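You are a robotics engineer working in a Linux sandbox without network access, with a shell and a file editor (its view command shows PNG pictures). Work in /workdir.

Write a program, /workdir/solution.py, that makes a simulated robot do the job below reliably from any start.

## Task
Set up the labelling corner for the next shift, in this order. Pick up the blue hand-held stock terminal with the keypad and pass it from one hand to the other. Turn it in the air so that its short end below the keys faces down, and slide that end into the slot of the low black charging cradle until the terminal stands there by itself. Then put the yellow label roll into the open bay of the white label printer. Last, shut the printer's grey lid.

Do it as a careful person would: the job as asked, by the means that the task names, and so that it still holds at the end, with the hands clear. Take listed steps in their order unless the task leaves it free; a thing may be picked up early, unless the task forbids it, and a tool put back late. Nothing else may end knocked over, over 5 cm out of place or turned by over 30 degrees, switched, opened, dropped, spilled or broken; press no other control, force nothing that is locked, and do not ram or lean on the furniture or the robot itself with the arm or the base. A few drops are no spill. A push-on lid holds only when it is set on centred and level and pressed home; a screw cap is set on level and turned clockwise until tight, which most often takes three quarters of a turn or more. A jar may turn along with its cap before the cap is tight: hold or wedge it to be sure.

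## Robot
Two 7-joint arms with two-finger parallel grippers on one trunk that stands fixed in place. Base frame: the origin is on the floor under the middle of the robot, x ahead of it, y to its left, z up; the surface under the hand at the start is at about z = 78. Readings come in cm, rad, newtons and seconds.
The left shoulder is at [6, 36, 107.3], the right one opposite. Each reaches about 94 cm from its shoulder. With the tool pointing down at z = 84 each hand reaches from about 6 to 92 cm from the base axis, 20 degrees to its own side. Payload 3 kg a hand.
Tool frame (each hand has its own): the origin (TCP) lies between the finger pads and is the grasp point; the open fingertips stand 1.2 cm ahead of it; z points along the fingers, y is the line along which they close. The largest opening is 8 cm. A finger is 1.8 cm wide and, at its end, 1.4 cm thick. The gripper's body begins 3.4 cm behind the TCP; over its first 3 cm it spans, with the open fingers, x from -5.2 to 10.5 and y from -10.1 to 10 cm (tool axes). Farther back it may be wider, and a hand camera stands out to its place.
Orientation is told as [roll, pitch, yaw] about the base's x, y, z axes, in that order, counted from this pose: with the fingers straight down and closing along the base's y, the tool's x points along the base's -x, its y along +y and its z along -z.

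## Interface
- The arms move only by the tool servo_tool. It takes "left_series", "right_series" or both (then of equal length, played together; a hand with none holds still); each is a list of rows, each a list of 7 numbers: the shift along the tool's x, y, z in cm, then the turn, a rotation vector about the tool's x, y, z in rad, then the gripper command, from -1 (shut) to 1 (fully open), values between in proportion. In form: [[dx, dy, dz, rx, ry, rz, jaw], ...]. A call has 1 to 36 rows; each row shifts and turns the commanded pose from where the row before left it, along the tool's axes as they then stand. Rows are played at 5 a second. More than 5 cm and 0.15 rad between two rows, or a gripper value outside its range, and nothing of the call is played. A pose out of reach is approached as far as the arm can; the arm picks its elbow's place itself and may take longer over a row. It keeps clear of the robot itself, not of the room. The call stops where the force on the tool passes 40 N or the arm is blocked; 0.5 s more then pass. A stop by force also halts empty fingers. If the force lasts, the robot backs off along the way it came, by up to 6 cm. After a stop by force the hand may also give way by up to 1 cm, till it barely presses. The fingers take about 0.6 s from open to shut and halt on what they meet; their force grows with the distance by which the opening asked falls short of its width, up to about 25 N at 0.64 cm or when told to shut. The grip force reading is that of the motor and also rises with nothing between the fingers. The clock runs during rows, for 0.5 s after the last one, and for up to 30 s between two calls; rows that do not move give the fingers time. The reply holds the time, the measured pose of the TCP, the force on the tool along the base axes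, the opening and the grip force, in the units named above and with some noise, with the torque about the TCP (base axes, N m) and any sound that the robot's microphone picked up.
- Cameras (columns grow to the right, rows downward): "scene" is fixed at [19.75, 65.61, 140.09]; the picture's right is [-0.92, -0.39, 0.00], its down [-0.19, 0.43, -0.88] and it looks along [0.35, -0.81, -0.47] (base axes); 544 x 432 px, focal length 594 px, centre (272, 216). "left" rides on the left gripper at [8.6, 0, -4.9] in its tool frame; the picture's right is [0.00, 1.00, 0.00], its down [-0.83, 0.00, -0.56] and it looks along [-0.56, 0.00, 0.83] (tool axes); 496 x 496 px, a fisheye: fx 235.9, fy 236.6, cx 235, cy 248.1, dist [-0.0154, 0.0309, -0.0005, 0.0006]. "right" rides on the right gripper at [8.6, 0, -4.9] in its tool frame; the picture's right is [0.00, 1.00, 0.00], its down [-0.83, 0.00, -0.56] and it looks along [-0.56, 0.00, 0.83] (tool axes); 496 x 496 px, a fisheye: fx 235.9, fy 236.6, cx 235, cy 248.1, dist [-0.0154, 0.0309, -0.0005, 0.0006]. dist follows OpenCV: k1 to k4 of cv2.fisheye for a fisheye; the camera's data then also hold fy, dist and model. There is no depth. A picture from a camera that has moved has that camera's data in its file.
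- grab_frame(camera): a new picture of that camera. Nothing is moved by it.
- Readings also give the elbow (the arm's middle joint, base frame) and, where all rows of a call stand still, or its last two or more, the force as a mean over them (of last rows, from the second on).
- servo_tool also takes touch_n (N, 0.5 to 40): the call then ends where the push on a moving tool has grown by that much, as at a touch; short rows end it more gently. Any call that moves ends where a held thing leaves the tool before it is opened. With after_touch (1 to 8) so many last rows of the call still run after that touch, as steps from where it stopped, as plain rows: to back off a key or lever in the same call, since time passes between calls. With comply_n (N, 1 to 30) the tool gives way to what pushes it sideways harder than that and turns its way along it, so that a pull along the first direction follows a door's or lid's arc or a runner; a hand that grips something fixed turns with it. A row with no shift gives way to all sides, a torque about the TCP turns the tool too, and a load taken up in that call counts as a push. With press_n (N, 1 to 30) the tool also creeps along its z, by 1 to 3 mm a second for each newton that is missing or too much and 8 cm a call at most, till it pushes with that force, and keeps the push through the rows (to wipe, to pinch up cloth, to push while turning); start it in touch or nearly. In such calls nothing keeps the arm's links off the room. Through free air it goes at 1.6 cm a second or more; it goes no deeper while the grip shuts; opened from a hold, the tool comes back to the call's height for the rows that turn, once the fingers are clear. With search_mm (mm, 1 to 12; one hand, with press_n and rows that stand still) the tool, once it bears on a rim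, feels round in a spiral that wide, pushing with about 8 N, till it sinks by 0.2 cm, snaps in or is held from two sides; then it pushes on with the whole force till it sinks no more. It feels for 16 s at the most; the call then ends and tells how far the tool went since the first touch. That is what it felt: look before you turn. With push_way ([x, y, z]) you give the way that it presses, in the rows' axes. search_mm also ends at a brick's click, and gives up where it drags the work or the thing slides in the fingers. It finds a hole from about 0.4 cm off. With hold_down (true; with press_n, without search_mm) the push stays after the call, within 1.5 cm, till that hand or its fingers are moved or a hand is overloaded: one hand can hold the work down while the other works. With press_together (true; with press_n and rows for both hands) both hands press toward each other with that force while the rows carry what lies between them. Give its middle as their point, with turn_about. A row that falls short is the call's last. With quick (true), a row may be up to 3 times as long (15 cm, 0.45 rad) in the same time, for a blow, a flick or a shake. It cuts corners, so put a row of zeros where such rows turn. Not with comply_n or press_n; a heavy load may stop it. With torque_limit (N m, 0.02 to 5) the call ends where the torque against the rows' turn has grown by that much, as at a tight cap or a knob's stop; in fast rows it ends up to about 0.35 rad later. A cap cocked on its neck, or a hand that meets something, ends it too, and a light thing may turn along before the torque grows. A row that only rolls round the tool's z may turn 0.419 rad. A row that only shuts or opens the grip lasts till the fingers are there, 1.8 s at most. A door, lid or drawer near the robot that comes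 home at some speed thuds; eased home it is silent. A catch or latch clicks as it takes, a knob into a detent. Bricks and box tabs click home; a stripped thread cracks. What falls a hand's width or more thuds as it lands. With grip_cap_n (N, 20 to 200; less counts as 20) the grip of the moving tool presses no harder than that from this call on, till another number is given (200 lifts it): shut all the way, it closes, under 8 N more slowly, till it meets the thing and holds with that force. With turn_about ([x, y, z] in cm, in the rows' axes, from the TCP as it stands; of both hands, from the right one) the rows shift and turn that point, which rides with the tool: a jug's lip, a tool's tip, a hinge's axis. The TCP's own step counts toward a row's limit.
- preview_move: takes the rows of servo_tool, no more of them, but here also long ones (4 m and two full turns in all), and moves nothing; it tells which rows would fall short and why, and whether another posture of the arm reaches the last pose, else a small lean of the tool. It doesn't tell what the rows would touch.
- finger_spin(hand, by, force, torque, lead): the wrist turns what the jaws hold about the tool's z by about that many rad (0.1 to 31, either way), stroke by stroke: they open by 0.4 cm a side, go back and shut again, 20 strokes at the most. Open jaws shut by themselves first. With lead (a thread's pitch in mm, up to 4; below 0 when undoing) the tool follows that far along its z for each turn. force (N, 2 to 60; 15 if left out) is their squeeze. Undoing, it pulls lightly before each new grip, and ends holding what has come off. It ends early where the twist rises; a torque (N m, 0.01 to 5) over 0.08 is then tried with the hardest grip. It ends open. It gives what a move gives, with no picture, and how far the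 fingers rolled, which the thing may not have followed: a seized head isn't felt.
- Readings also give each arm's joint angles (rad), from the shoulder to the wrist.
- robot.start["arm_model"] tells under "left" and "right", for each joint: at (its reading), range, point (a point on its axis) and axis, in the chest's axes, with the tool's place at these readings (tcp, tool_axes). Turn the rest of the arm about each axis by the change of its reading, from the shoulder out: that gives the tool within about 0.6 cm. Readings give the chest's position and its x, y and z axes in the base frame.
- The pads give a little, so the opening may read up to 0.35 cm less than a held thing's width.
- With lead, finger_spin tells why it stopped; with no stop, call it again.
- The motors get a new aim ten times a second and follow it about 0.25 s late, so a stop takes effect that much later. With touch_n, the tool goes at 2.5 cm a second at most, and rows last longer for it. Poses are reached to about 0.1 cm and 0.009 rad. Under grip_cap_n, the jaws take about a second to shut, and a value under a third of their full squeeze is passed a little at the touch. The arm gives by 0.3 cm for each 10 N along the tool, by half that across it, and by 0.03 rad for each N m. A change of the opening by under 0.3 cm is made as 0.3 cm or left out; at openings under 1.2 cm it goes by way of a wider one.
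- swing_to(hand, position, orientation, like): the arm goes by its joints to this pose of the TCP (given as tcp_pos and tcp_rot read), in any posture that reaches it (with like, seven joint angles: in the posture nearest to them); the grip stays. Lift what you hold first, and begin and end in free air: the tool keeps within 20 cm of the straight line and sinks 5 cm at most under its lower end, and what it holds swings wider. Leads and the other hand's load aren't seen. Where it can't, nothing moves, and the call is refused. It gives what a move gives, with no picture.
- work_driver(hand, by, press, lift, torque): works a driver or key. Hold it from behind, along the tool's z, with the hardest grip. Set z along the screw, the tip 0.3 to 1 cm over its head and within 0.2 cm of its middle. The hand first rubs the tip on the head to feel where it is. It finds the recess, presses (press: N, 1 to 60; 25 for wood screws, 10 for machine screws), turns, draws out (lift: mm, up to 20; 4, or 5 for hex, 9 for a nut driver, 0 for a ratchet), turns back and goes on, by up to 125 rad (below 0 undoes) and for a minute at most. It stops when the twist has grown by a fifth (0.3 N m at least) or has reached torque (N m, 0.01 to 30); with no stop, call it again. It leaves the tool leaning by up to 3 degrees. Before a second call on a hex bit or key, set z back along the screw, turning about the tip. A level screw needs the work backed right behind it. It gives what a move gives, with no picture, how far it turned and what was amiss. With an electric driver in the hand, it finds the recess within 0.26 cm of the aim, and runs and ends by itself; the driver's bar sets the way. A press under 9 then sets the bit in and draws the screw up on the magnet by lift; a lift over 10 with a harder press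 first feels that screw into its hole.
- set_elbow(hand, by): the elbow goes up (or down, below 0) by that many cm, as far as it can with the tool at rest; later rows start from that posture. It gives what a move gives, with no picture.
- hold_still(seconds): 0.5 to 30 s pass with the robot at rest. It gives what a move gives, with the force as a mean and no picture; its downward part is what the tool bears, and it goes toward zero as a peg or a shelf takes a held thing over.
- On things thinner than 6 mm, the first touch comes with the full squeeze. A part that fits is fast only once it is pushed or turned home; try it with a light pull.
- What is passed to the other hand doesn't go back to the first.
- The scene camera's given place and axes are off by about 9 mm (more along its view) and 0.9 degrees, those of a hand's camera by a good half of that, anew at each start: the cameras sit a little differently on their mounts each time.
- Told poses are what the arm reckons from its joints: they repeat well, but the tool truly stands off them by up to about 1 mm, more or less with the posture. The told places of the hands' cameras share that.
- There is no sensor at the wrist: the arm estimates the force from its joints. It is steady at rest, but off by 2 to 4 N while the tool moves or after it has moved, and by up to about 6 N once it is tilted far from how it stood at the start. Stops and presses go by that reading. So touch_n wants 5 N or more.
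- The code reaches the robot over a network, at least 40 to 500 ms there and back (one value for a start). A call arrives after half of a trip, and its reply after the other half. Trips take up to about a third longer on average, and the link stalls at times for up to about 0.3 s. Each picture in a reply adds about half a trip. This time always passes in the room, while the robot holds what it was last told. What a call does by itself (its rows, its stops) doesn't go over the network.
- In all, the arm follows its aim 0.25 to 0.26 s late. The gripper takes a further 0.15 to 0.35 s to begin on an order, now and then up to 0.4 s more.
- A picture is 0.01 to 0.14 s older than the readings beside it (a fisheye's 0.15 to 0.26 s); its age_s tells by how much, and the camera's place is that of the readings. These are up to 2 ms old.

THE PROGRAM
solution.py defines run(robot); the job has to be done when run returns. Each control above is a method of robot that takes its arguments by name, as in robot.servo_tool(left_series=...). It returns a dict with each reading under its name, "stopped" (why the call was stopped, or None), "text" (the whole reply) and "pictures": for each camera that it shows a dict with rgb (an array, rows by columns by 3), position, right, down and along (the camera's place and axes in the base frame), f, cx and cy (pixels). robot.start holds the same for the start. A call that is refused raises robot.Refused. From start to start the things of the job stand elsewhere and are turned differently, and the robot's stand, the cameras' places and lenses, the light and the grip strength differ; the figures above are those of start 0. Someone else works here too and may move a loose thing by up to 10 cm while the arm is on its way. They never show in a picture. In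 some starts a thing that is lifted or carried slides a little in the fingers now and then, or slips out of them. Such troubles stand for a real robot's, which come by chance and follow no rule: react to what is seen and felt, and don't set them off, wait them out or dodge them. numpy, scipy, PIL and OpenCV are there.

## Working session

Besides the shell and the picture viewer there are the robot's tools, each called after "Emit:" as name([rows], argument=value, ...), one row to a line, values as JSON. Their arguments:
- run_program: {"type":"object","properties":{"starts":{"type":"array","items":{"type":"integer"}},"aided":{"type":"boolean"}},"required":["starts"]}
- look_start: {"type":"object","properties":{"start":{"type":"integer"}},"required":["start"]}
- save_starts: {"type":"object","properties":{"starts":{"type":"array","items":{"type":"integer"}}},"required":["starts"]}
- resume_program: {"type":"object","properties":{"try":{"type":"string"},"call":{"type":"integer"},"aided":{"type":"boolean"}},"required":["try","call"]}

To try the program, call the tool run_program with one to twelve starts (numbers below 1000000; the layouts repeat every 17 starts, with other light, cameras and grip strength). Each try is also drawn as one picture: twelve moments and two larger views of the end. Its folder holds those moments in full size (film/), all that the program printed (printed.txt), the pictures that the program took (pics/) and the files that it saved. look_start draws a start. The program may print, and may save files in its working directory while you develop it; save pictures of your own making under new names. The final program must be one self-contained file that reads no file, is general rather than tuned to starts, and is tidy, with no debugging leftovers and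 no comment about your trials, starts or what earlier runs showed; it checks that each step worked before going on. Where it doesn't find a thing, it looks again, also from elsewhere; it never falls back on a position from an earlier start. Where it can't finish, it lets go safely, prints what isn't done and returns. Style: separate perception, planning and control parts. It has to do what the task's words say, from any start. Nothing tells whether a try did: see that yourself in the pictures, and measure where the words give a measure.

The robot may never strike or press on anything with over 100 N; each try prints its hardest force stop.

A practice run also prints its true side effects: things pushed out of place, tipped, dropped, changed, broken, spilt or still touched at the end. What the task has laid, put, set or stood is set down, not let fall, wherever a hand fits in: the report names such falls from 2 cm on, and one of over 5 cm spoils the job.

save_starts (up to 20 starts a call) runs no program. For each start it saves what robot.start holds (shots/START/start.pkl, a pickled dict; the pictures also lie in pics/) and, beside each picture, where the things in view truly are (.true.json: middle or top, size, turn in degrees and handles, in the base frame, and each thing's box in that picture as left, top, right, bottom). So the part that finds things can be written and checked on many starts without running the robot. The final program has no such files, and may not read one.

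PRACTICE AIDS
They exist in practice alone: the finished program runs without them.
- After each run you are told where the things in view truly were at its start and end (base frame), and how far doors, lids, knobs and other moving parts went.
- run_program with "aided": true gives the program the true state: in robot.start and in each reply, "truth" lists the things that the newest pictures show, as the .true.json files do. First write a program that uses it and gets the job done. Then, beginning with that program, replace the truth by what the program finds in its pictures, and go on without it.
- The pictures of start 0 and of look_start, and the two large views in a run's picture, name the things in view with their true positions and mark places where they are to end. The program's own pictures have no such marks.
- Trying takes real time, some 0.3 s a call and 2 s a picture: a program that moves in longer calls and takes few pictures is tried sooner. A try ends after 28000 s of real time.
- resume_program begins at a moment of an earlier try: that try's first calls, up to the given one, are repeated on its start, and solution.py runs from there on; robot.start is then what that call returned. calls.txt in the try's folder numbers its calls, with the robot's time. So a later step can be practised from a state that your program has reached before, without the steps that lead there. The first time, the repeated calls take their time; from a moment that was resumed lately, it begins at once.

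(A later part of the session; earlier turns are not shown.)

Emit:
run_program(starts=[1,3,6,7,9,10,12,13,14,16], aided=true)

```text
start 1: the program ran to its end; ended at 210 s after 124 calls; force stops 0; side effects: none; picture: runs/011_start1/film.png
truly, at the start (base frame, cm): stock terminal middle [44.8, 3.0, 79.2], turned -90.0 degrees; charging cradle well top [75.0, 15.0, 79.8], turned -90.0 degrees; label roll middle [37.1, -33.0, 81.1], turned -88.0 degrees; printer roll bay top [69.7, -1.0, 79.4], turned -90.0 degrees; printer lid middle [76.3, -1.0, 92.9], turned to 100.0 degrees (shut 0.0, open 100.0); price checker middle [71.0, -25.0, 88.0], turned -90.0 degrees; kids wash bottle middle [60.2, -53.9, 90.8], turned -87.0 degrees; dome cap middle [67.7, -53.5, 91.1], turned -87.0 degrees; dome cap middle [57.0, -49.3, 86.1], turned 88.0 degrees; price checker clear key middle [67.2, -27.8, 81.2], slid to -0.0 (shut 0.0, open 0.2); kids wash bottle middle [64.5, -49.5, 86.1], turned 88.0 degrees; price checker power key middle [67.2, -22.2, 81.2], slid to -0.0 (shut 0.0, open 0.2); rubber stamp middle [45.0, -30.0, 81.9], turned -90.0 degrees; kids wash bottle middle [61.7, -51.1, 81.2], turned -100.0 degrees; print key middle [60.2, -5.0, 87.0], slid to -0.0 (shut 0.0, open 0.2); kids wash bottle middle [62.6, -58.5, 86.3], turned -84.0 degrees
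truly, at the end (base frame, cm): stock terminal middle [75.0, 15.0, 87.6], turned -90.0 degrees; label roll middle [69.3, -0.9, 82.5], turned -73.0 degrees; printer lid middle [69.7, -1.0, 87.4], turned to -0.0 degrees (shut 0.0, open 100.0); rubber stamp middle [45.0, -30.0, 81.9], turned -90.0 degrees; dome cap middle [57.0, -49.3, 86.1], turned 88.0 degrees; kids wash bottle middle [60.2, -53.9, 90.8], turned -87.0 degrees; print key middle [60.2, -5.0, 87.0], slid to -0.0 (shut 0.0, open 0.2); price checker middle [71.0, -25.0, 88.0], turned -90.0 degrees; kids wash bottle middle [64.5, -49.5, 86.1], turned 88.0 degrees; dome cap middle [67.7, -53.5, 91.1], turned -87.0 degrees; kids wash bottle middle [61.7, -51.1, 81.2], turned -100.0 degrees; printer power key middle [60.2, 3.0, 87.0], slid to -0.0 (shut 0.0, open 0.2); kids wash bottle middle [59.9, -64.7, 91.4], turned -100.0 degrees
truly, parts that move: printer lid turns from 0 (shut) to 100 (open) degrees: 100 at the start, -0 to 100 on the way, -0 at the end; price checker clear key slides from 0 (shut) to 2 (open) mm: -0 at the start, -0 to -0 on the way, -0 at the end; price checker power key slides from 0 (shut) to 2 (open) mm: -0 at the start, -0 to -0 on the way, -0 at the end; print key slides from 0 (shut) to 2 (open) mm: -0 at the start, -0 to -0 on the way, -0 at the end; printer power key slides from 0 (shut) to 2 (open) mm: -0 at the start, -0 to -0 on the way, -0 at the end; terminal one key slides from 0 (shut) to 2 (open) mm: -0 at the start, -0 to -0 on the way, -0 at the end; terminal four key slides from 0 (shut) to 2 (open) mm: -0 at the start, -0 to -0 on the way, -0 at the end; terminal seven key slides from 0 (shut) to 2 (open) mm: -0 at the start, -0 to -0 on the way, -0 at the end
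Done: the terminal stands in its cradle, the roll is in the printer and the lid is shut.

start 3: the program ran to its end; ended at 176 s after 122 calls; force stops 0; side effects: none; picture: runs/011_start3/film.png
truly, at the start (base frame, cm): stock terminal middle [44.8, 3.0, 79.2], turned -90.0 degrees; charging cradle well top [75.0, 15.0, 79.8], turned -90.0 degrees; label roll middle [36.3, -12.1, 81.1], turned -34.0 degrees; printer roll bay top [69.7, -1.0, 79.4], turned -90.0 degrees; printer lid middle [76.3, -1.0, 92.9], turned to 100.0 degrees (shut 0.0, open 100.0); printer power key middle [60.2, 3.0, 87.0], slid to -0.0 (shut 0.0, open 0.2); print key middle [60.2, -5.0, 87.0], slid to -0.0 (shut 0.0, open 0.2); terminal one key middle [45.6, 4.8, 80.4], slid to -0.0 (shut 0.0, open 0.2); terminal four key middle [44.1, 4.8, 80.4], slid to -0.0 (shut 0.0, open 0.2); terminal two key middle [45.6, 3.0, 80.4], slid to -0.0 (shut 0.0, open 0.2); terminal seven key middle [42.6, 4.8, 80.4], slid to -0.0 (shut 0.0, open 0.2); label printer middle [64.5, -1.0, 82.9], turned -90.0 degrees; terminal five key middle [44.1, 3.0, 80.4], slid to -0.0 (shut 0.0, open 0.2); charging cradle middle [75.0, 15.0, 81.8], turned -90.0 degrees; terminal clear key middle [41.1, 4.8, 80.4], slid to -0.0 (shut 0.0, open 0.2); terminal three key middle [45.6, 1.2, 80.4], slid to -0.0 (shut 0.0, open 0.2)
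truly, at the end (base frame, cm): stock terminal middle [75.0, 14.8, 87.6], turned -90.0 degrees; charging cradle well top [75.0, 15.0, 79.8], turned -90.0 degrees; label roll middle [69.3, -1.1, 82.5], turned -33.0 degrees; printer lid middle [69.7, -1.0, 87.4], turned to -0.0 degrees (shut 0.0, open 100.0); rubber stamp middle [45.0, -30.0, 81.9], turned -90.0 degrees; dome cap middle [57.0, -49.3, 86.1], turned 88.0 degrees; kids wash bottle middle [60.2, -53.9, 90.8], turned -87.0 degrees; print key middle [60.2, -5.0, 87.0], slid to -0.0 (shut 0.0, open 0.2); price checker middle [71.0, -25.0, 88.0], turned -90.0 degrees; price checker clear key middle [67.2, -27.8, 81.2], slid to -0.0 (shut 0.0, open 0.2); kids wash bottle middle [64.5, -49.5, 86.1], turned 88.0 degrees; dome cap middle [67.7, -53.5, 91.1], turned -87.0 degrees; kids wash bottle middle [61.7, -51.1, 81.2], turned -100.0 degrees; terminal one key middle [73.8, 16.6, 88.4], slid to -0.0 (shut 0.0, open 0.2); terminal two key middle [73.8, 14.8, 88.4], slid to -0.0 (shut 0.0, open 0.2); terminal four key middle [73.8, 16.6, 86.9], slid to -0.0 (shut 0.0, open 0.2)
truly, parts that move: printer lid turns from 0 (shut) to 100 (open) degrees: 100 at the start, -0 to 100 on the way, -0 at the end; printer power key slides from 0 (shut) to 2 (open) mm: -0 at the start, -0 to -0 on the way, -0 at the end; print key slides from 0 (shut) to 2 (open) mm: -0 at the start, -0 to -0 on the way, -0 at the end; terminal one key slides from 0 (shut) to 2 (open) mm: -0 at the start, -0 to -0 on the way, -0 at the end; terminal four key slides from 0 (shut) to 2 (open) mm: -0 at the start, -0 to -0 on the way, -0 at the end; terminal two key slides from 0 (shut) to 2 (open) mm: -0 at the start, -0 to -0 on the way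, -0 at the end; terminal seven key slides from 0 (shut) to 2 (open) mm: -0 at the start, -0 to -0 on the way, -0 at the end; terminal five key slides from 0 (shut) to 2 (open) mm: -0 at the start, -0 to -0 on the way, -0 at the end
Done: the terminal stands in its cradle, the roll is in the printer and the lid is shut.

start 6: the program ran to its end; ended at 179 s after 123 calls; force stops 0; side effects: none; picture: runs/011_start6/film.png
truly, at the start (base frame, cm): stock terminal middle [44.8, 3.0, 79.2], turned -90.0 degrees; charging cradle well top [75.0, 15.0, 79.8], turned -90.0 degrees; label roll middle [25.4, -5.3, 81.1], turned -97.0 degrees; printer roll bay top [69.7, -1.0, 79.4], turned -90.0 degrees; printer lid middle [76.3, -1.0, 92.9], turned to 100.0 degrees (shut 0.0, open 100.0); print key middle [60.2, -5.0, 87.0], slid to -0.0 (shut 0.0, open 0.2); price checker middle [71.0, -25.0, 88.0], turned -90.0 degrees; printer power key middle [60.2, 3.0, 87.0], slid to -0.0 (shut 0.0, open 0.2); price checker power key middle [67.2, -22.2, 81.2], slid to -0.0 (shut 0.0, open 0.2); price checker clear key middle [67.2, -27.8, 81.2], slid to -0.0 (shut 0.0, open 0.2); label printer middle [64.5, -1.0, 82.9], turned -90.0 degrees; rubber stamp middle [45.0, -30.0, 81.9], turned -90.0 degrees; terminal three key middle [45.6, 1.2, 80.4], slid to -0.0 (shut 0.0, open 0.2); terminal six key middle [44.1, 1.2, 80.4], slid to -0.0 (shut 0.0, open 0.2); terminal two key middle [45.6, 3.0, 80.4], slid to -0.0 (shut 0.0, open 0.2); terminal nine key middle [42.6, 1.2, 80.4], slid to -0.0 (shut 0.0, open 0.2)
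truly, at the end (base frame, cm): stock terminal middle [75.1, 14.9, 87.5], turned -90.0 degrees; charging cradle well top [75.0, 15.0, 79.8], turned -90.0 degrees; label roll middle [69.1, -0.8, 82.5], turned -97.0 degrees; printer lid middle [69.7, -1.0, 87.4], turned to -0.0 degrees (shut 0.0, open 100.0); rubber stamp middle [45.0, -30.0, 81.9], turned -90.0 degrees; dome cap middle [57.0, -49.3, 86.1], turned 88.0 degrees; kids wash bottle middle [60.2, -53.9, 90.8], turned -87.0 degrees; print key middle [60.2, -5.0, 87.0], slid to -0.0 (shut 0.0, open 0.2); price checker middle [71.0, -25.0, 88.0], turned -90.0 degrees; price checker clear key middle [67.2, -27.8, 81.2], slid to -0.0 (shut 0.0, open 0.2); price checker power key middle [67.2, -22.2, 81.2], slid to -0.0 (shut 0.0, open 0.2); kids wash bottle middle [64.5, -49.5, 86.1], turned 88.0 degrees; dome cap middle [67.7, -53.5, 91.1], turned -87.0 degrees; kids wash bottle middle [61.7, -51.1, 81.2], turned -100.0 degrees; printer power key middle [60.2, 3.0, 87.0], slid to -0.0 (shut 0.0, open 0.2); kids wash bottle middle [59.9, -64.7, 91.4], turned -100.0 degrees
truly, parts that move: printer lid turns from 0 (shut) to 100 (open) degrees: 100 at the start, -0 to 100 on the way, -0 at the end; print key slides from 0 (shut) to 2 (open) mm: -0 at the start, -0 to -0 on the way, -0 at the end; printer power key slides from 0 (shut) to 2 (open) mm: -0 at the start, -0 to -0 on the way, -0 at the end; price checker power key slides from 0 (shut) to 2 (open) mm: -0 at the start, -0 to -0 on the way, -0 at the end; price checker clear key slides from 0 (shut) to 2 (open) mm: -0 at the start, -0 to -0 on the way, -0 at the end; terminal three key slides from 0 (shut) to 2 (open) mm: -0 at the start, -0 to -0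 on the way, -0 at the end; terminal six key slides from 0 (shut) to 2 (open) mm: -0 at the start, -0 to -0 on the way, -0 at the end; terminal two key slides from 0 (shut) to 2 (open) mm: -0 at the start, -0 to -0 on the way, -0 at the end
Done: the terminal stands in its cradle, the roll is in the printer and the lid is shut.

start 7: the program ran to its end; ended at 239 s after 168 calls; force stops 1, the hardest at 40 N; side effects: none; picture: runs/011_start7/film.png
truly, at the start (base frame, cm): stock terminal middle [49.8, 3.0, 79.2], turned -90.0 degrees; charging cradle well top [80.0, 15.0, 79.8], turned -90.0 degrees; label roll middle [44.6, -10.3, 81.1], turned -57.0 degrees; printer roll bay top [74.7, -1.0, 79.4], turned -90.0 degrees; printer lid middle [81.3, -1.0, 92.9], turned to 100.0 degrees (shut 0.0, open 100.0); price checker middle [76.0, -25.0, 88.0], turned -90.0 degrees; print key middle [65.2, -5.0, 87.0], slid to -0.0 (shut 0.0, open 0.2); price checker clear key middle [72.2, -27.8, 81.2], slid to -0.0 (shut 0.0, open 0.2); printer power key middle [65.2, 3.0, 87.0], slid to -0.0 (shut 0.0, open 0.2); price checker power key middle [72.2, -22.2, 81.2], slid to -0.0 (shut 0.0, open 0.2); rubber stamp middle [50.0, -30.0, 81.9], turned -90.0 degrees; kids wash bottle middle [65.2, -53.9, 90.8], turned -87.0 degrees; dome cap middle [62.0, -49.3, 86.1], turned 88.0 degrees; dome cap middle [72.7, -53.5, 91.1], turned -87.0 degrees; kids wash bottle middle [69.5, -49.5, 86.1], turned 88.0 degrees; charging cradle middle [80.0, 15.0, 81.8], turned -90.0 degrees
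truly, at the end (base frame, cm): stock terminal middle [79.9, 15.1, 87.6], turned 90.0 degrees; charging cradle well top [80.0, 15.0, 79.8], turned -90.0 degrees; label roll middle [44.6, -10.3, 81.1], turned -57.0 degrees; printer lid middle [81.2, -1.0, 93.0], turned to 99.8 degrees (shut 0.0, open 100.0); printer power key middle [65.2, 2.9, 87.0], slid to -0.0 (shut 0.0, open 0.2); print key middle [65.2, -5.1, 87.0], slid to -0.0 (shut 0.0, open 0.2); charging cradle middle [80.0, 15.0, 81.8], turned -90.0 degrees; label printer middle [69.5, -1.1, 82.9], turned -90.0 degrees; rubber stamp middle [50.0, -30.0, 81.9], turned -90.0 degrees; charging cradle plug middle [98.8, 15.5, 86.5], turned -90.0 degrees; charging cradle cord middle [92.7, 15.6, 79.4]; dome cap middle [62.0, -49.3, 86.1], turned 88.0 degrees; label printer cord middle [90.5, 1.7, 79.2]; label printer plug middle [98.8, 3.0, 86.5], turned -90.0 degrees; kids wash bottle middle [65.2, -53.9, 90.8], turned -87.0 degrees; price checker middle [76.0, -25.0, 88.0], turned -90.0 degrees
truly, parts that move: printer lid turns from 0 (shut) to 100 (open) degrees: 100 at the start, 99.8 to 100 on the way, 99.8 at the end; print key slides from 0 (shut) to 2 (open) mm: -0 at the start, -0 to -0 on the way, -0 at the end; price checker clear key slides from 0 (shut) to 2 (open) mm: -0 at the start, -0 to -0 on the way, -0 at the end; printer power key slides from 0 (shut) to 2 (open) mm: -0 at the start, -0 to -0 on the way, -0 at the end; price checker power key slides from 0 (shut) to 2 (open) mm: -0 at the start, -0 to -0 on the way, -0 at the end; terminal one key slides from 0 (shut) to 2 (open) mm: -0 at the start, -0 to -0 on the way, -0 at the end; terminal four key slides from 0 (shut) to 2 (open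) mm: -0 at the start, -0 to -0 on the way, -0 at the end; terminal seven key slides from 0 (shut) to 2 (open) mm: -0 at the start, -0 to -0 on the way, -0 at the end
Setback: the terminal slipped out of the left hand; trying again.
Setback: the left hand didn't get where it should; trying again.
Setback: the left hand fell short of where it should go; trying again.
Setback: the left hand fell short of where it should go; trying again.
Setback: the left hand fell short of where it should go; trying again.
Setback: the left hand fell short of where it should go; trying again.
Stopped because the left hand fell short of where it should go. Not done: docking the terminal, loading the roll, shutting the lid.

start 9: the program ran to its end; ended at 170 s after 121 calls; force stops 1, the hardest at 40 N; side effects: none; picture: runs/011_start9/film.png
truly, at the start (base frame, cm): stock terminal middle [44.7, 3.0, 79.2], turned -90.0 degrees; charging cradle well top [75.0, 15.0, 79.8], turned -90.0 degrees; label roll middle [46.4, -15.8, 81.1], turned 124.0 degrees; printer roll bay top [69.8, -1.0, 79.4], turned -90.0 degrees; printer lid middle [76.3, -1.0, 92.9], turned to 100.0 degrees (shut 0.0, open 100.0); print key middle [60.2, -5.0, 87.0], slid to -0.0 (shut 0.0, open 0.2); price checker middle [71.0, -25.0, 88.0], turned -90.0 degrees; price checker power key middle [67.2, -22.2, 81.2], slid to -0.0 (shut 0.0, open 0.2); price checker clear key middle [67.2, -27.8, 81.2], slid to -0.0 (shut 0.0, open 0.2); rubber stamp middle [45.0, -30.0, 81.9], turned -90.0 degrees; printer power key middle [60.2, 3.0, 87.0], slid to -0.0 (shut 0.0, open 0.2); dome cap middle [57.0, -49.3, 86.1], turned 88.0 degrees; label printer middle [64.5, -1.0, 82.9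], turned -90.0 degrees; kids wash bottle middle [60.2, -53.9, 90.8], turned -87.0 degrees; dome cap middle [67.7, -53.5, 91.1], turned -87.0 degrees; kids wash bottle middle [64.5, -49.5, 86.1], turned 88.0 degrees
truly, at the end (base frame, cm): stock terminal middle [75.0, 14.9, 87.6], turned -90.0 degrees; label roll middle [69.3, -1.0, 82.5], turned 105.0 degrees; printer lid middle [69.7, -1.0, 87.4], turned to -0.0 degrees (shut 0.0, open 100.0); rubber stamp middle [45.0, -30.0, 81.9], turned -90.0 degrees; dome cap middle [57.0, -49.3, 86.1], turned 88.0 degrees; kids wash bottle middle [60.2, -53.9, 90.8], turned -87.0 degrees; print key middle [60.2, -5.0, 87.0], slid to -0.0 (shut 0.0, open 0.2); price checker middle [71.0, -25.0, 88.0], turned -90.0 degrees; price checker clear key middle [67.2, -27.8, 81.2], slid to -0.0 (shut 0.0, open 0.2); kids wash bottle middle [64.5, -49.5, 86.1], turned 88.0 degrees; dome cap middle [67.7, -53.5, 91.1], turned -87.0 degrees; kids wash bottle middle [61.7, -51.1, 81.2], turned -100.0 degrees; printer power key middle [60.2, 3.0, 87.0], slid to -0.0 (shut 0.0, open 0.2); kids wash bottle middle [60.0, -64.7, 91.4], turned -100.0 degrees
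truly, parts that move: printer lid turns from 0 (shut) to 100 (open) degrees: 100 at the start, -0 to 100 on the way, -0 at the end; print key slides from 0 (shut) to 2 (open) mm: -0 at the start, -0 to -0 on the way, -0 at the end; price checker power key slides from 0 (shut) to 2 (open) mm: -0 at the start, -0 to -0 on the way, -0 at the end; price checker clear key slides from 0 (shut) to 2 (open) mm: -0 at the start, -0 to -0 on the way, -0 at the end; printer power key slides from 0 (shut) to 2 (open) mm: -0 at the start, -0 to -0 on the way, -0 at the end; terminal one key slides from 0 (shut) to 2 (open) mm: -0 at the start, -0 to -0 on the way, -0 at the end; terminal four key slides from 0 (shut) to 2 (open) mm: -0 at the start, -0 to -0 on the way, -0 at the end; terminal seven key slides from 0 (shut) to 2 (open) mm: -0 at the start, -0 to -0 on the way, -0 at the end
Done: the terminal stands in its cradle, the roll is in the printer and the lid is shut.

start 10: the program ran to its end; ended at 213 s after 145 calls; force stops 1, the hardest at 40 N; side effects: none; picture: runs/011_start10/film.png
truly, at the start (base frame, cm): stock terminal middle [44.7, 3.0, 79.2], turned -90.0 degrees; charging cradle well top [75.0, 15.0, 79.8], turned -90.0 degrees; label roll middle [38.5, -25.2, 81.1], turned 170.0 degrees; printer roll bay top [69.8, -1.0, 79.4], turned -90.0 degrees; printer lid middle [76.3, -1.0, 92.9], turned to 100.0 degrees (shut 0.0, open 100.0); price checker middle [71.0, -25.0, 88.0], turned -90.0 degrees; price checker clear key middle [67.2, -27.8, 81.2], slid to -0.0 (shut 0.0, open 0.2); price checker power key middle [67.2, -22.2, 81.2], slid to -0.0 (shut 0.0, open 0.2); print key middle [60.2, -5.0, 87.0], slid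 to -0.0 (shut 0.0, open 0.2); printer power key middle [60.2, 3.0, 87.0], slid to -0.0 (shut 0.0, open 0.2); dome cap middle [67.7, -53.5, 91.1], turned -87.0 degrees; kids wash bottle middle [64.5, -49.5, 86.1], turned 88.0 degrees; kids wash bottle middle [60.2, -53.9, 90.8], turned -87.0 degrees; dome cap middle [57.0, -49.3, 86.1], turned 88.0 degrees; rubber stamp middle [45.0, -30.0, 81.9], turned -90.0 degrees; terminal one key middle [45.6, 4.8, 80.4], slid to -0.0 (shut 0.0, open 0.2)
truly, at the end (base frame, cm): stock terminal middle [75.0, 14.9, 87.6], turned -90.0 degrees; charging cradle well top [75.0, 15.0, 79.8], turned -90.0 degrees; label roll middle [69.2, -0.9, 82.5], turned -163.0 degrees; printer lid middle [69.7, -1.0, 87.4], turned to -0.0 degrees (shut 0.0, open 100.0); rubber stamp middle [45.0, -30.0, 81.9], turned -90.0 degrees; dome cap middle [57.0, -49.3, 86.1], turned 88.0 degrees; kids wash bottle middle [60.2, -53.9, 90.8], turned -87.0 degrees; print key middle [60.2, -5.0, 87.0], slid to -0.0 (shut 0.0, open 0.2); price checker middle [71.0, -25.0, 88.0], turned -90.0 degrees; price checker clear key middle [67.2, -27.8, 81.2], slid to -0.0 (shut 0.0, open 0.2); price checker power key middle [67.2, -22.2, 81.2], slid to -0.0 (shut 0.0, open 0.2); kids wash bottle middle [64.5, -49.5, 86.1], turned 88.0 degrees; dome cap middle [67.7, -53.5, 91.1], turned -87.0 degrees; kids wash bottle middle [61.7, -51.1, 81.2], turned -100.0 degrees; printer power key middle [60.2, 3.0, 87.0], slid to -0.0 (shut 0.0, open 0.2); kids wash bottle middle [62.6, -58.5, 86.3], turned -84.0 degrees
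truly, parts that move: printer lid turns from 0 (shut) to 100 (open) degrees: 100 at the start, -0 to 100 on the way, -0 at the end; price checker clear key slides from 0 (shut) to 2 (open) mm: -0 at the start, -0 to -0 on the way, -0 at the end; price checker power key slides from 0 (shut) to 2 (open) mm: -0 at the start, -0 to -0 on the way, -0 at the end; print key slides from 0 (shut) to 2 (open) mm: -0 at the start, -0 to -0 on the way, -0 at the end; printer power key slides from 0 (shut) to 2 (open) mm: -0 at the start, -0 to -0 on the way, -0 at the end; terminal one key slides from 0 (shut) to 2 (open) mm: -0 at the start, -0 to -0 on the way, -0 at the end; terminal four key slides from 0 (shut) to 2 (open) mm: -0 at the start, -0 to -0 on the way, -0 at the end; terminal seven key slides from 0 (shut) to 2 (open) mm: -0 at the start, -0 to -0 on the way, -0 at the end
Setback: the label roll slipped out of the right hand; trying again.
Done: the terminal stands in its cradle, the roll is in the printer and the lid is shut.

start 12: the program ran to its end; ended at 245 s after 166 calls; force stops 1, the hardest at 40 N; side effects: none; picture: runs/011_start12/film.png
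truly, at the start (base frame, cm): stock terminal middle [44.8, 3.0, 79.2], turned -90.0 degrees; charging cradle well top [75.0, 15.0, 79.8], turned -90.0 degrees; label roll middle [23.9, -22.0, 81.1], turned -98.0 degrees; printer roll bay top [69.7, -1.0, 79.4], turned -90.0 degrees; printer lid middle [76.3, -1.0, 92.9], turned to 100.0 degrees (shut 0.0, open 100.0); printer power key middle [60.2, 3.0, 87.0], slid to -0.0 (shut 0.0, open 0.2); price checker middle [71.0, -25.0, 88.0], turned -90.0 degrees; rubber stamp middle [45.0, -30.0, 81.9], turned -90.0 degrees; print key middle [60.2, -5.0, 87.0], slid to -0.0 (shut 0.0, open 0.2); terminal one key middle [45.6, 4.8, 80.4], slid to -0.0 (shut 0.0, open 0.2); kids wash bottle middle [60.2, -53.9, 90.8], turned -87.0 degrees; terminal four key middle [44.1, 4.8, 80.4], slid to -0.0 (shut 0.0, open 0.2); charging cradle middle [75.0, 15.0, 81.8], turned -90.0 degrees; dome cap middle [57.0, -49.3, 86.1], turned 88.0 degrees; terminal seven key middle [42.6, 4.8, 80.4], slid to -0.0 (shut 0.0, open 0.2); terminal two key middle [45.6, 3.0, 80.4], slid to -0.0 (shut 0.0, open 0.2)
truly, at the end (base frame, cm): stock terminal middle [75.0, 14.9, 87.6], turned -90.0 degrees; label roll middle [70.3, -1.2, 82.5], turned -105.0 degrees; printer lid middle [69.7, -1.0, 87.4], turned to -0.0 degrees (shut 0.0, open 100.0); rubber stamp middle [45.0, -30.0, 81.9], turned -90.0 degrees; dome cap middle [57.0, -49.3, 86.1], turned 88.0 degrees; kids wash bottle middle [60.2, -53.9, 90.8], turned -87.0 degrees; print key middle [60.2, -5.0, 87.0], slid to -0.0 (shut 0.0, open 0.2); price checker middle [71.0, -25.0, 88.0], turned -90.0 degrees; price checker clear key middle [67.2, -27.8, 81.2], slid to -0.0 (shut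 0.0, open 0.2); price checker power key middle [67.2, -22.2, 81.2], slid to -0.0 (shut 0.0, open 0.2); kids wash bottle middle [64.5, -49.5, 86.1], turned 88.0 degrees; dome cap middle [67.7, -53.5, 91.1], turned -87.0 degrees; kids wash bottle middle [61.7, -51.1, 81.2], turned -100.0 degrees; printer power key middle [60.2, 3.0, 87.0], slid to -0.0 (shut 0.0, open 0.2); kids wash bottle middle [59.9, -64.7, 91.4], turned -100.0 degrees
truly, parts that move: printer lid turns from 0 (shut) to 100 (open) degrees: 100 at the start, -0 to 100 on the way, -0 at the end; printer power key slides from 0 (shut) to 2 (open) mm: -0 at the start, -0 to -0 on the way, -0 at the end; print key slides from 0 (shut) to 2 (open) mm: -0 at the start, -0 to -0 on the way, -0 at the end; terminal one key slides from 0 (shut) to 2 (open) mm: -0 at the start, -0 to -0 on the way, -0 at the end; terminal four key slides from 0 (shut) to 2 (open) mm: -0 at the start, -0 to -0 on the way, -0 at the end; terminal seven key slides from 0 (shut) to 2 (open) mm: -0 at the start, -0 to -0 on the way, -0 at the end; terminal two key slides from 0 (shut) to 2 (open) mm: -0 at the start, -0 to -0 on the way, -0 at the end; price checker clear key slides from 0 (shut) to 2 (open) mm: -0 at the start, -0 to -0 on the way, -0 at the end
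Setback: the terminal slipped out of the right hand; trying again.
Setback: the right hand fell short of where it should go; trying again.
Done: the terminal stands in its cradle, the roll is in the printer and the lid is shut.

start 13: the program ran to its end; ended at 276 s after 172 calls; force stops 1, the hardest at 40 N; side effects: none; picture: runs/011_start13/film.png
truly, at the start (base frame, cm): stock terminal middle [49.8, 8.0, 79.2], turned -90.0 degrees; charging cradle well top [80.0, 20.0, 79.8], turned -90.0 degrees; label roll middle [63.0, -26.3, 81.1], turned 20.0 degrees; printer roll bay top [74.8, 4.0, 79.4], turned -90.0 degrees; printer lid middle [81.3, 4.0, 92.9], turned to 100.0 degrees (shut 0.0, open 100.0); price checker middle [76.0, -20.0, 88.0], turned -90.0 degrees; price checker power key middle [72.2, -17.2, 81.2], slid to -0.0 (shut 0.0, open 0.2); price checker clear key middle [72.2, -22.8, 81.2], slid to -0.0 (shut 0.0, open 0.2); print key middle [65.2, 0.0, 87.0], slid to -0.0 (shut 0.0, open 0.2); rubber stamp middle [50.0, -25.0, 81.9], turned -90.0 degrees; dome cap middle [62.0, -44.3, 86.1], turned 88.0 degrees; printer power key middle [65.2, 8.0, 87.0], slid to -0.0 (shut 0.0, open 0.2); dome cap middle [72.7, -48.5, 91.1], turned -87.0 degrees; kids wash bottle middle [69.5, -44.5, 86.1], turned 88.0 degrees; kids wash bottle middle [65.2, -48.9, 90.8], turned -87.0 degrees; label printer middle [69.5, 4.0, 82.9], turned -90.0 degrees
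truly, at the end (base frame, cm): stock terminal middle [80.0, 20.0, 87.6], turned -90.0 degrees; charging cradle well top [80.0, 20.0, 79.8], turned -90.0 degrees; printer lid middle [74.7, 4.0, 87.4], turned to -0.0 degrees (shut 0.0, open 100.0); rubber stamp middle [50.0, -25.0, 81.9], turned -90.0 degrees; dome cap middle [62.0, -44.3, 86.1], turned 88.0 degrees; kids wash bottle middle [65.2, -48.9, 90.8], turned -87.0 degrees; kids wash bottle middle [66.7, -46.1, 81.2], turned -100.0 degrees; kids wash bottle middle [69.5, -44.5, 86.1], turned 88.0 degrees; dome cap middle [72.7, -48.5, 91.1], turned -87.0 degrees; kids wash bottle middle [64.9, -59.7, 91.4], turned -100.0 degrees; printer power key middle [65.2, 8.0, 87.0], slid to -0.0 (shut 0.0, open 0.2); kids wash bottle middle [67.6, -53.5, 86.3], turned -84.0 degrees; price checker clear key middle [72.2, -22.8, 81.2], slid to -0.0 (shut 0.0, open 0.2); print key middle [65.2, 0.0, 87.0], slid to -0.0 (shut 0.0, open 0.2); price checker middle [76.0, -20.0, 88.0], turned -90.0 degrees; price checker power key middle [72.2, -17.2, 81.2], slid to -0.0 (shut 0.0, open 0.2)
truly, parts that move: printer lid turns from 0 (shut) to 100 (open) degrees: 100 at the start, 0 to 100 on the way, -0 at the end; price checker power key slides from 0 (shut) to 2 (open) mm: -0 at the start, -0 to -0 on the way, -0 at the end; price checker clear key slides from 0 (shut) to 2 (open) mm: -0 at the start, -0 to -0 on the way, -0 at the end; print key slides from 0 (shut) to 2 (open) mm: -0 at the start, -0 to -0 on the way, -0 at the end; printer power key slides from 0 (shut) to 2 (open) mm: -0 at the start, -0 to -0 on the way, -0 at the end; terminal one key slides from 0 (shut) to 2 (open) mm: -0 at the start, -0 to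 -0 on the way, -0 at the end; terminal four key slides from 0 (shut) to 2 (open) mm: -0 at the start, -0 to -0 on the way, -0 at the end; terminal seven key slides from 0 (shut) to 2 (open) mm: -0 at the start, -0 to -0 on the way, -0 at the end
Setback: the terminal slipped out of the left hand; trying again.
Done: the terminal stands in its cradle, the roll is in the printer and the lid is shut.

start 14: the program ran to its end; ended at 253 s after 162 calls; force stops 1, the hardest at 40 N; side effects: none; picture: runs/011_start14/film.png
truly, at the start (base frame, cm): stock terminal middle [44.7, 3.0, 79.2], turned -90.0 degrees; charging cradle well top [75.0, 15.0, 79.8], turned -90.0 degrees; label roll middle [59.0, -29.0, 81.1], turned -48.0 degrees; printer roll bay top [69.8, -1.0, 79.4], turned -90.0 degrees; printer lid middle [76.3, -1.0, 92.9], turned to 100.0 degrees (shut 0.0, open 100.0); printer power key middle [60.2, 3.0, 87.0], slid to -0.0 (shut 0.0, open 0.2); price checker middle [71.0, -25.0, 88.0], turned -90.0 degrees; print key middle [60.2, -5.0, 87.0], slid to -0.0 (shut 0.0, open 0.2); terminal one key middle [45.6, 4.8, 80.4], slid to -0.0 (shut 0.0, open 0.2); terminal four key middle [44.1, 4.8, 80.4], slid to -0.0 (shut 0.0, open 0.2); price checker power key middle [67.2, -22.2, 81.2], slid to -0.0 (shut 0.0, open 0.2); price checker clear key middle [67.2, -27.8, 81.2], slid to -0.0 (shut 0.0, open 0.2); terminal seven key middle [42.6, 4.8, 80.4], slid to -0.0 (shut 0.0, open 0.2); terminal two key middle [45.6, 3.0, 80.4], slid to -0.0 (shut 0.0, open 0.2); terminal clear key middle [41.1, 4.8, 80.4], slid to -0.0 (shut 0.0, open 0.2); terminal five key middle [44.1, 3.0, 80.4], slid to -0.0 (shut 0.0, open 0.2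)
truly, at the end (base frame, cm): stock terminal middle [74.8, 14.7, 87.6], turned -90.0 degrees; charging cradle well top [75.0, 15.0, 79.8], turned -90.0 degrees; label roll middle [69.4, -0.9, 82.5], turned -68.0 degrees; printer lid middle [69.7, -1.0, 87.4], turned to -0.0 degrees (shut 0.0, open 100.0); rubber stamp middle [45.0, -30.0, 81.9], turned -90.0 degrees; dome cap middle [57.0, -49.3, 86.1], turned 88.0 degrees; kids wash bottle middle [60.2, -53.9, 90.8], turned -87.0 degrees; print key middle [60.2, -5.0, 87.0], slid to -0.0 (shut 0.0, open 0.2); price checker middle [71.0, -25.0, 88.0], turned -90.0 degrees; price checker clear key middle [67.2, -27.8, 81.2], slid to -0.0 (shut 0.0, open 0.2); price checker power key middle [67.2, -22.2, 81.2], slid to -0.0 (shut 0.0, open 0.2); kids wash bottle middle [64.5, -49.5, 86.1], turned 88.0 degrees; dome cap middle [67.7, -53.5, 91.1], turned -87.0 degrees; kids wash bottle middle [61.7, -51.1, 81.2], turned -100.0 degrees; terminal one key middle [73.6, 16.5, 88.4], slid to -0.0 (shut 0.0, open 0.2); terminal two key middle [73.6, 14.7, 88.4], slid to -0.0 (shut 0.0, open 0.2)
truly, parts that move: printer lid turns from 0 (shut) to 100 (open) degrees: 100 at the start, -0 to 100 on the way, -0 at the end; printer power key slides from 0 (shut) to 2 (open) mm: -0 at the start, -0 to -0 on the way, -0 at the end; print key slides from 0 (shut) to 2 (open) mm: -0 at the start, -0 to -0 on the way, -0 at the end; terminal one key slides from 0 (shut) to 2 (open) mm: -0 at the start, -0 to -0 on the way, -0 at the end; terminal four key slides from 0 (shut) to 2 (open) mm: -0 at the start, -0 to -0 on the way, -0 at the end; price checker power key slides from 0 (shut) to 2 (open) mm: -0 at the start, -0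 to -0 on the way, -0 at the end; price checker clear key slides from 0 (shut) to 2 (open) mm: -0 at the start, -0 to -0 on the way, -0 at the end; terminal seven key slides from 0 (shut) to 2 (open) mm: -0 at the start, -0 to -0 on the way, -0 at the end
Setback: the terminal slipped out of the left hand; trying again.
Done: the terminal stands in its cradle, the roll is in the printer and the lid is shut.

start 16: the program ran to its end; ended at 208 s after 133 calls; force stops 0; side effects: none; picture: runs/011_start16/film.png
truly, at the start (base frame, cm): stock terminal middle [44.7, 3.0, 79.2], turned -90.0 degrees; charging cradle well top [75.0, 15.0, 79.8], turned -90.0 degrees; label roll middle [52.9, -23.3, 81.1], turned -72.0 degrees; printer roll bay top [69.8, -1.0, 79.4], turned -90.0 degrees; printer lid middle [76.3, -1.0, 92.9], turned to 100.0 degrees (shut 0.0, open 100.0); printer power key middle [60.2, 3.0, 87.0], slid to -0.0 (shut 0.0, open 0.2); terminal one key middle [45.6, 4.8, 80.4], slid to -0.0 (shut 0.0, open 0.2); terminal four key middle [44.1, 4.8, 80.4], slid to -0.0 (shut 0.0, open 0.2); terminal seven key middle [42.6, 4.8, 80.4], slid to -0.0 (shut 0.0, open 0.2); print key middle [60.2, -5.0, 87.0], slid to -0.0 (shut 0.0, open 0.2); terminal two key middle [45.6, 3.0, 80.4], slid to -0.0 (shut 0.0, open 0.2); terminal clear key middle [41.1, 4.8, 80.4], slid to -0.0 (shut 0.0, open 0.2); terminal five key middle [44.1, 3.0, 80.4], slid to -0.0 (shut 0.0, open 0.2); terminal eight key middle [42.6, 3.0, 80.4], slid to -0.0 (shut 0.0, open 0.2); terminal three key middle [45.6, 1.2, 80.4], slid to -0.0 (shut 0.0, open 0.2); price checker middle [71.0, -25.0, 88.0], turned -90.0 degrees
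truly, at the end (base frame, cm): stock terminal middle [74.9, 14.9, 87.6], turned 90.0 degrees; charging cradle well top [75.0, 15.0, 79.8], turned -90.0 degrees; label roll middle [52.9, -23.3, 81.1], turned -72.0 degrees; printer roll bay top [69.8, -1.0, 79.4], turned -90.0 degrees; printer lid middle [76.3, -1.0, 92.9], turned to 100.0 degrees (shut 0.0, open 100.0); printer power key middle [60.2, 3.0, 87.0], slid to -0.0 (shut 0.0, open 0.2); print key middle [60.2, -5.0, 87.0], slid to -0.0 (shut 0.0, open 0.2); charging cradle middle [75.0, 15.0, 81.8], turned -90.0 degrees; label printer middle [64.5, -1.0, 82.9], turned -90.0 degrees; rubber stamp middle [45.0, -30.0, 81.9], turned -90.0 degrees; dome cap middle [57.0, -49.3, 86.1], turned 88.0 degrees; kids wash bottle middle [60.2, -53.9, 90.8], turned -87.0 degrees; charging cradle plug middle [93.8, 15.5, 86.5], turned -90.0 degrees; charging cradle cord middle [87.7, 15.6, 79.4]; label printer cord middle [85.5, 1.7, 79.2]; price checker middle [71.0, -25.0, 88.0], turned -90.0 degrees
truly, parts that move: printer lid turns from 0 (shut) to 100 (open) degrees: 100 at the start, 100 to 100 on the way, 100 at the end; printer power key slides from 0 (shut) to 2 (open) mm: -0 at the start, -0 to -0 on the way, -0 at the end; terminal one key slides from 0 (shut) to 2 (open) mm: -0 at the start, -0 to -0 on the way, -0 at the end; terminal four key slides from 0 (shut) to 2 (open) mm: -0 at the start, -0 to -0 on the way, -0 at the end; terminal seven key slides from 0 (shut) to 2 (open) mm: -0 at the start, -0 to -0 on the way, -0 at the end; print key slides from 0 (shut) to 2 (open) mm: -0 at the start, -0 to -0 on the way, -0 at the end; terminal two key slides from 0 (shut) to 2 (open) mm: -0 at the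 start, -0 to -0 on the way, -0 at the end; terminal clear key slides from 0 (shut) to 2 (open) mm: -0 at the start, -0 to -0 on the way, -0 at the end
Setback: the terminal slipped out of the left hand; trying again.
Setback: the left hand fell short of where it should go; trying again.
Setback: the left hand fell short of where it should go; trying again.
Setback: the left hand fell short of where it should go; trying again.
Setback: the left hand fell short of where it should go; trying again.
Setback: the left hand fell short of where it should go; trying again.
Stopped because the left hand fell short of where it should go. Not done: docking the terminal, loading the roll, shutting the lid.
```

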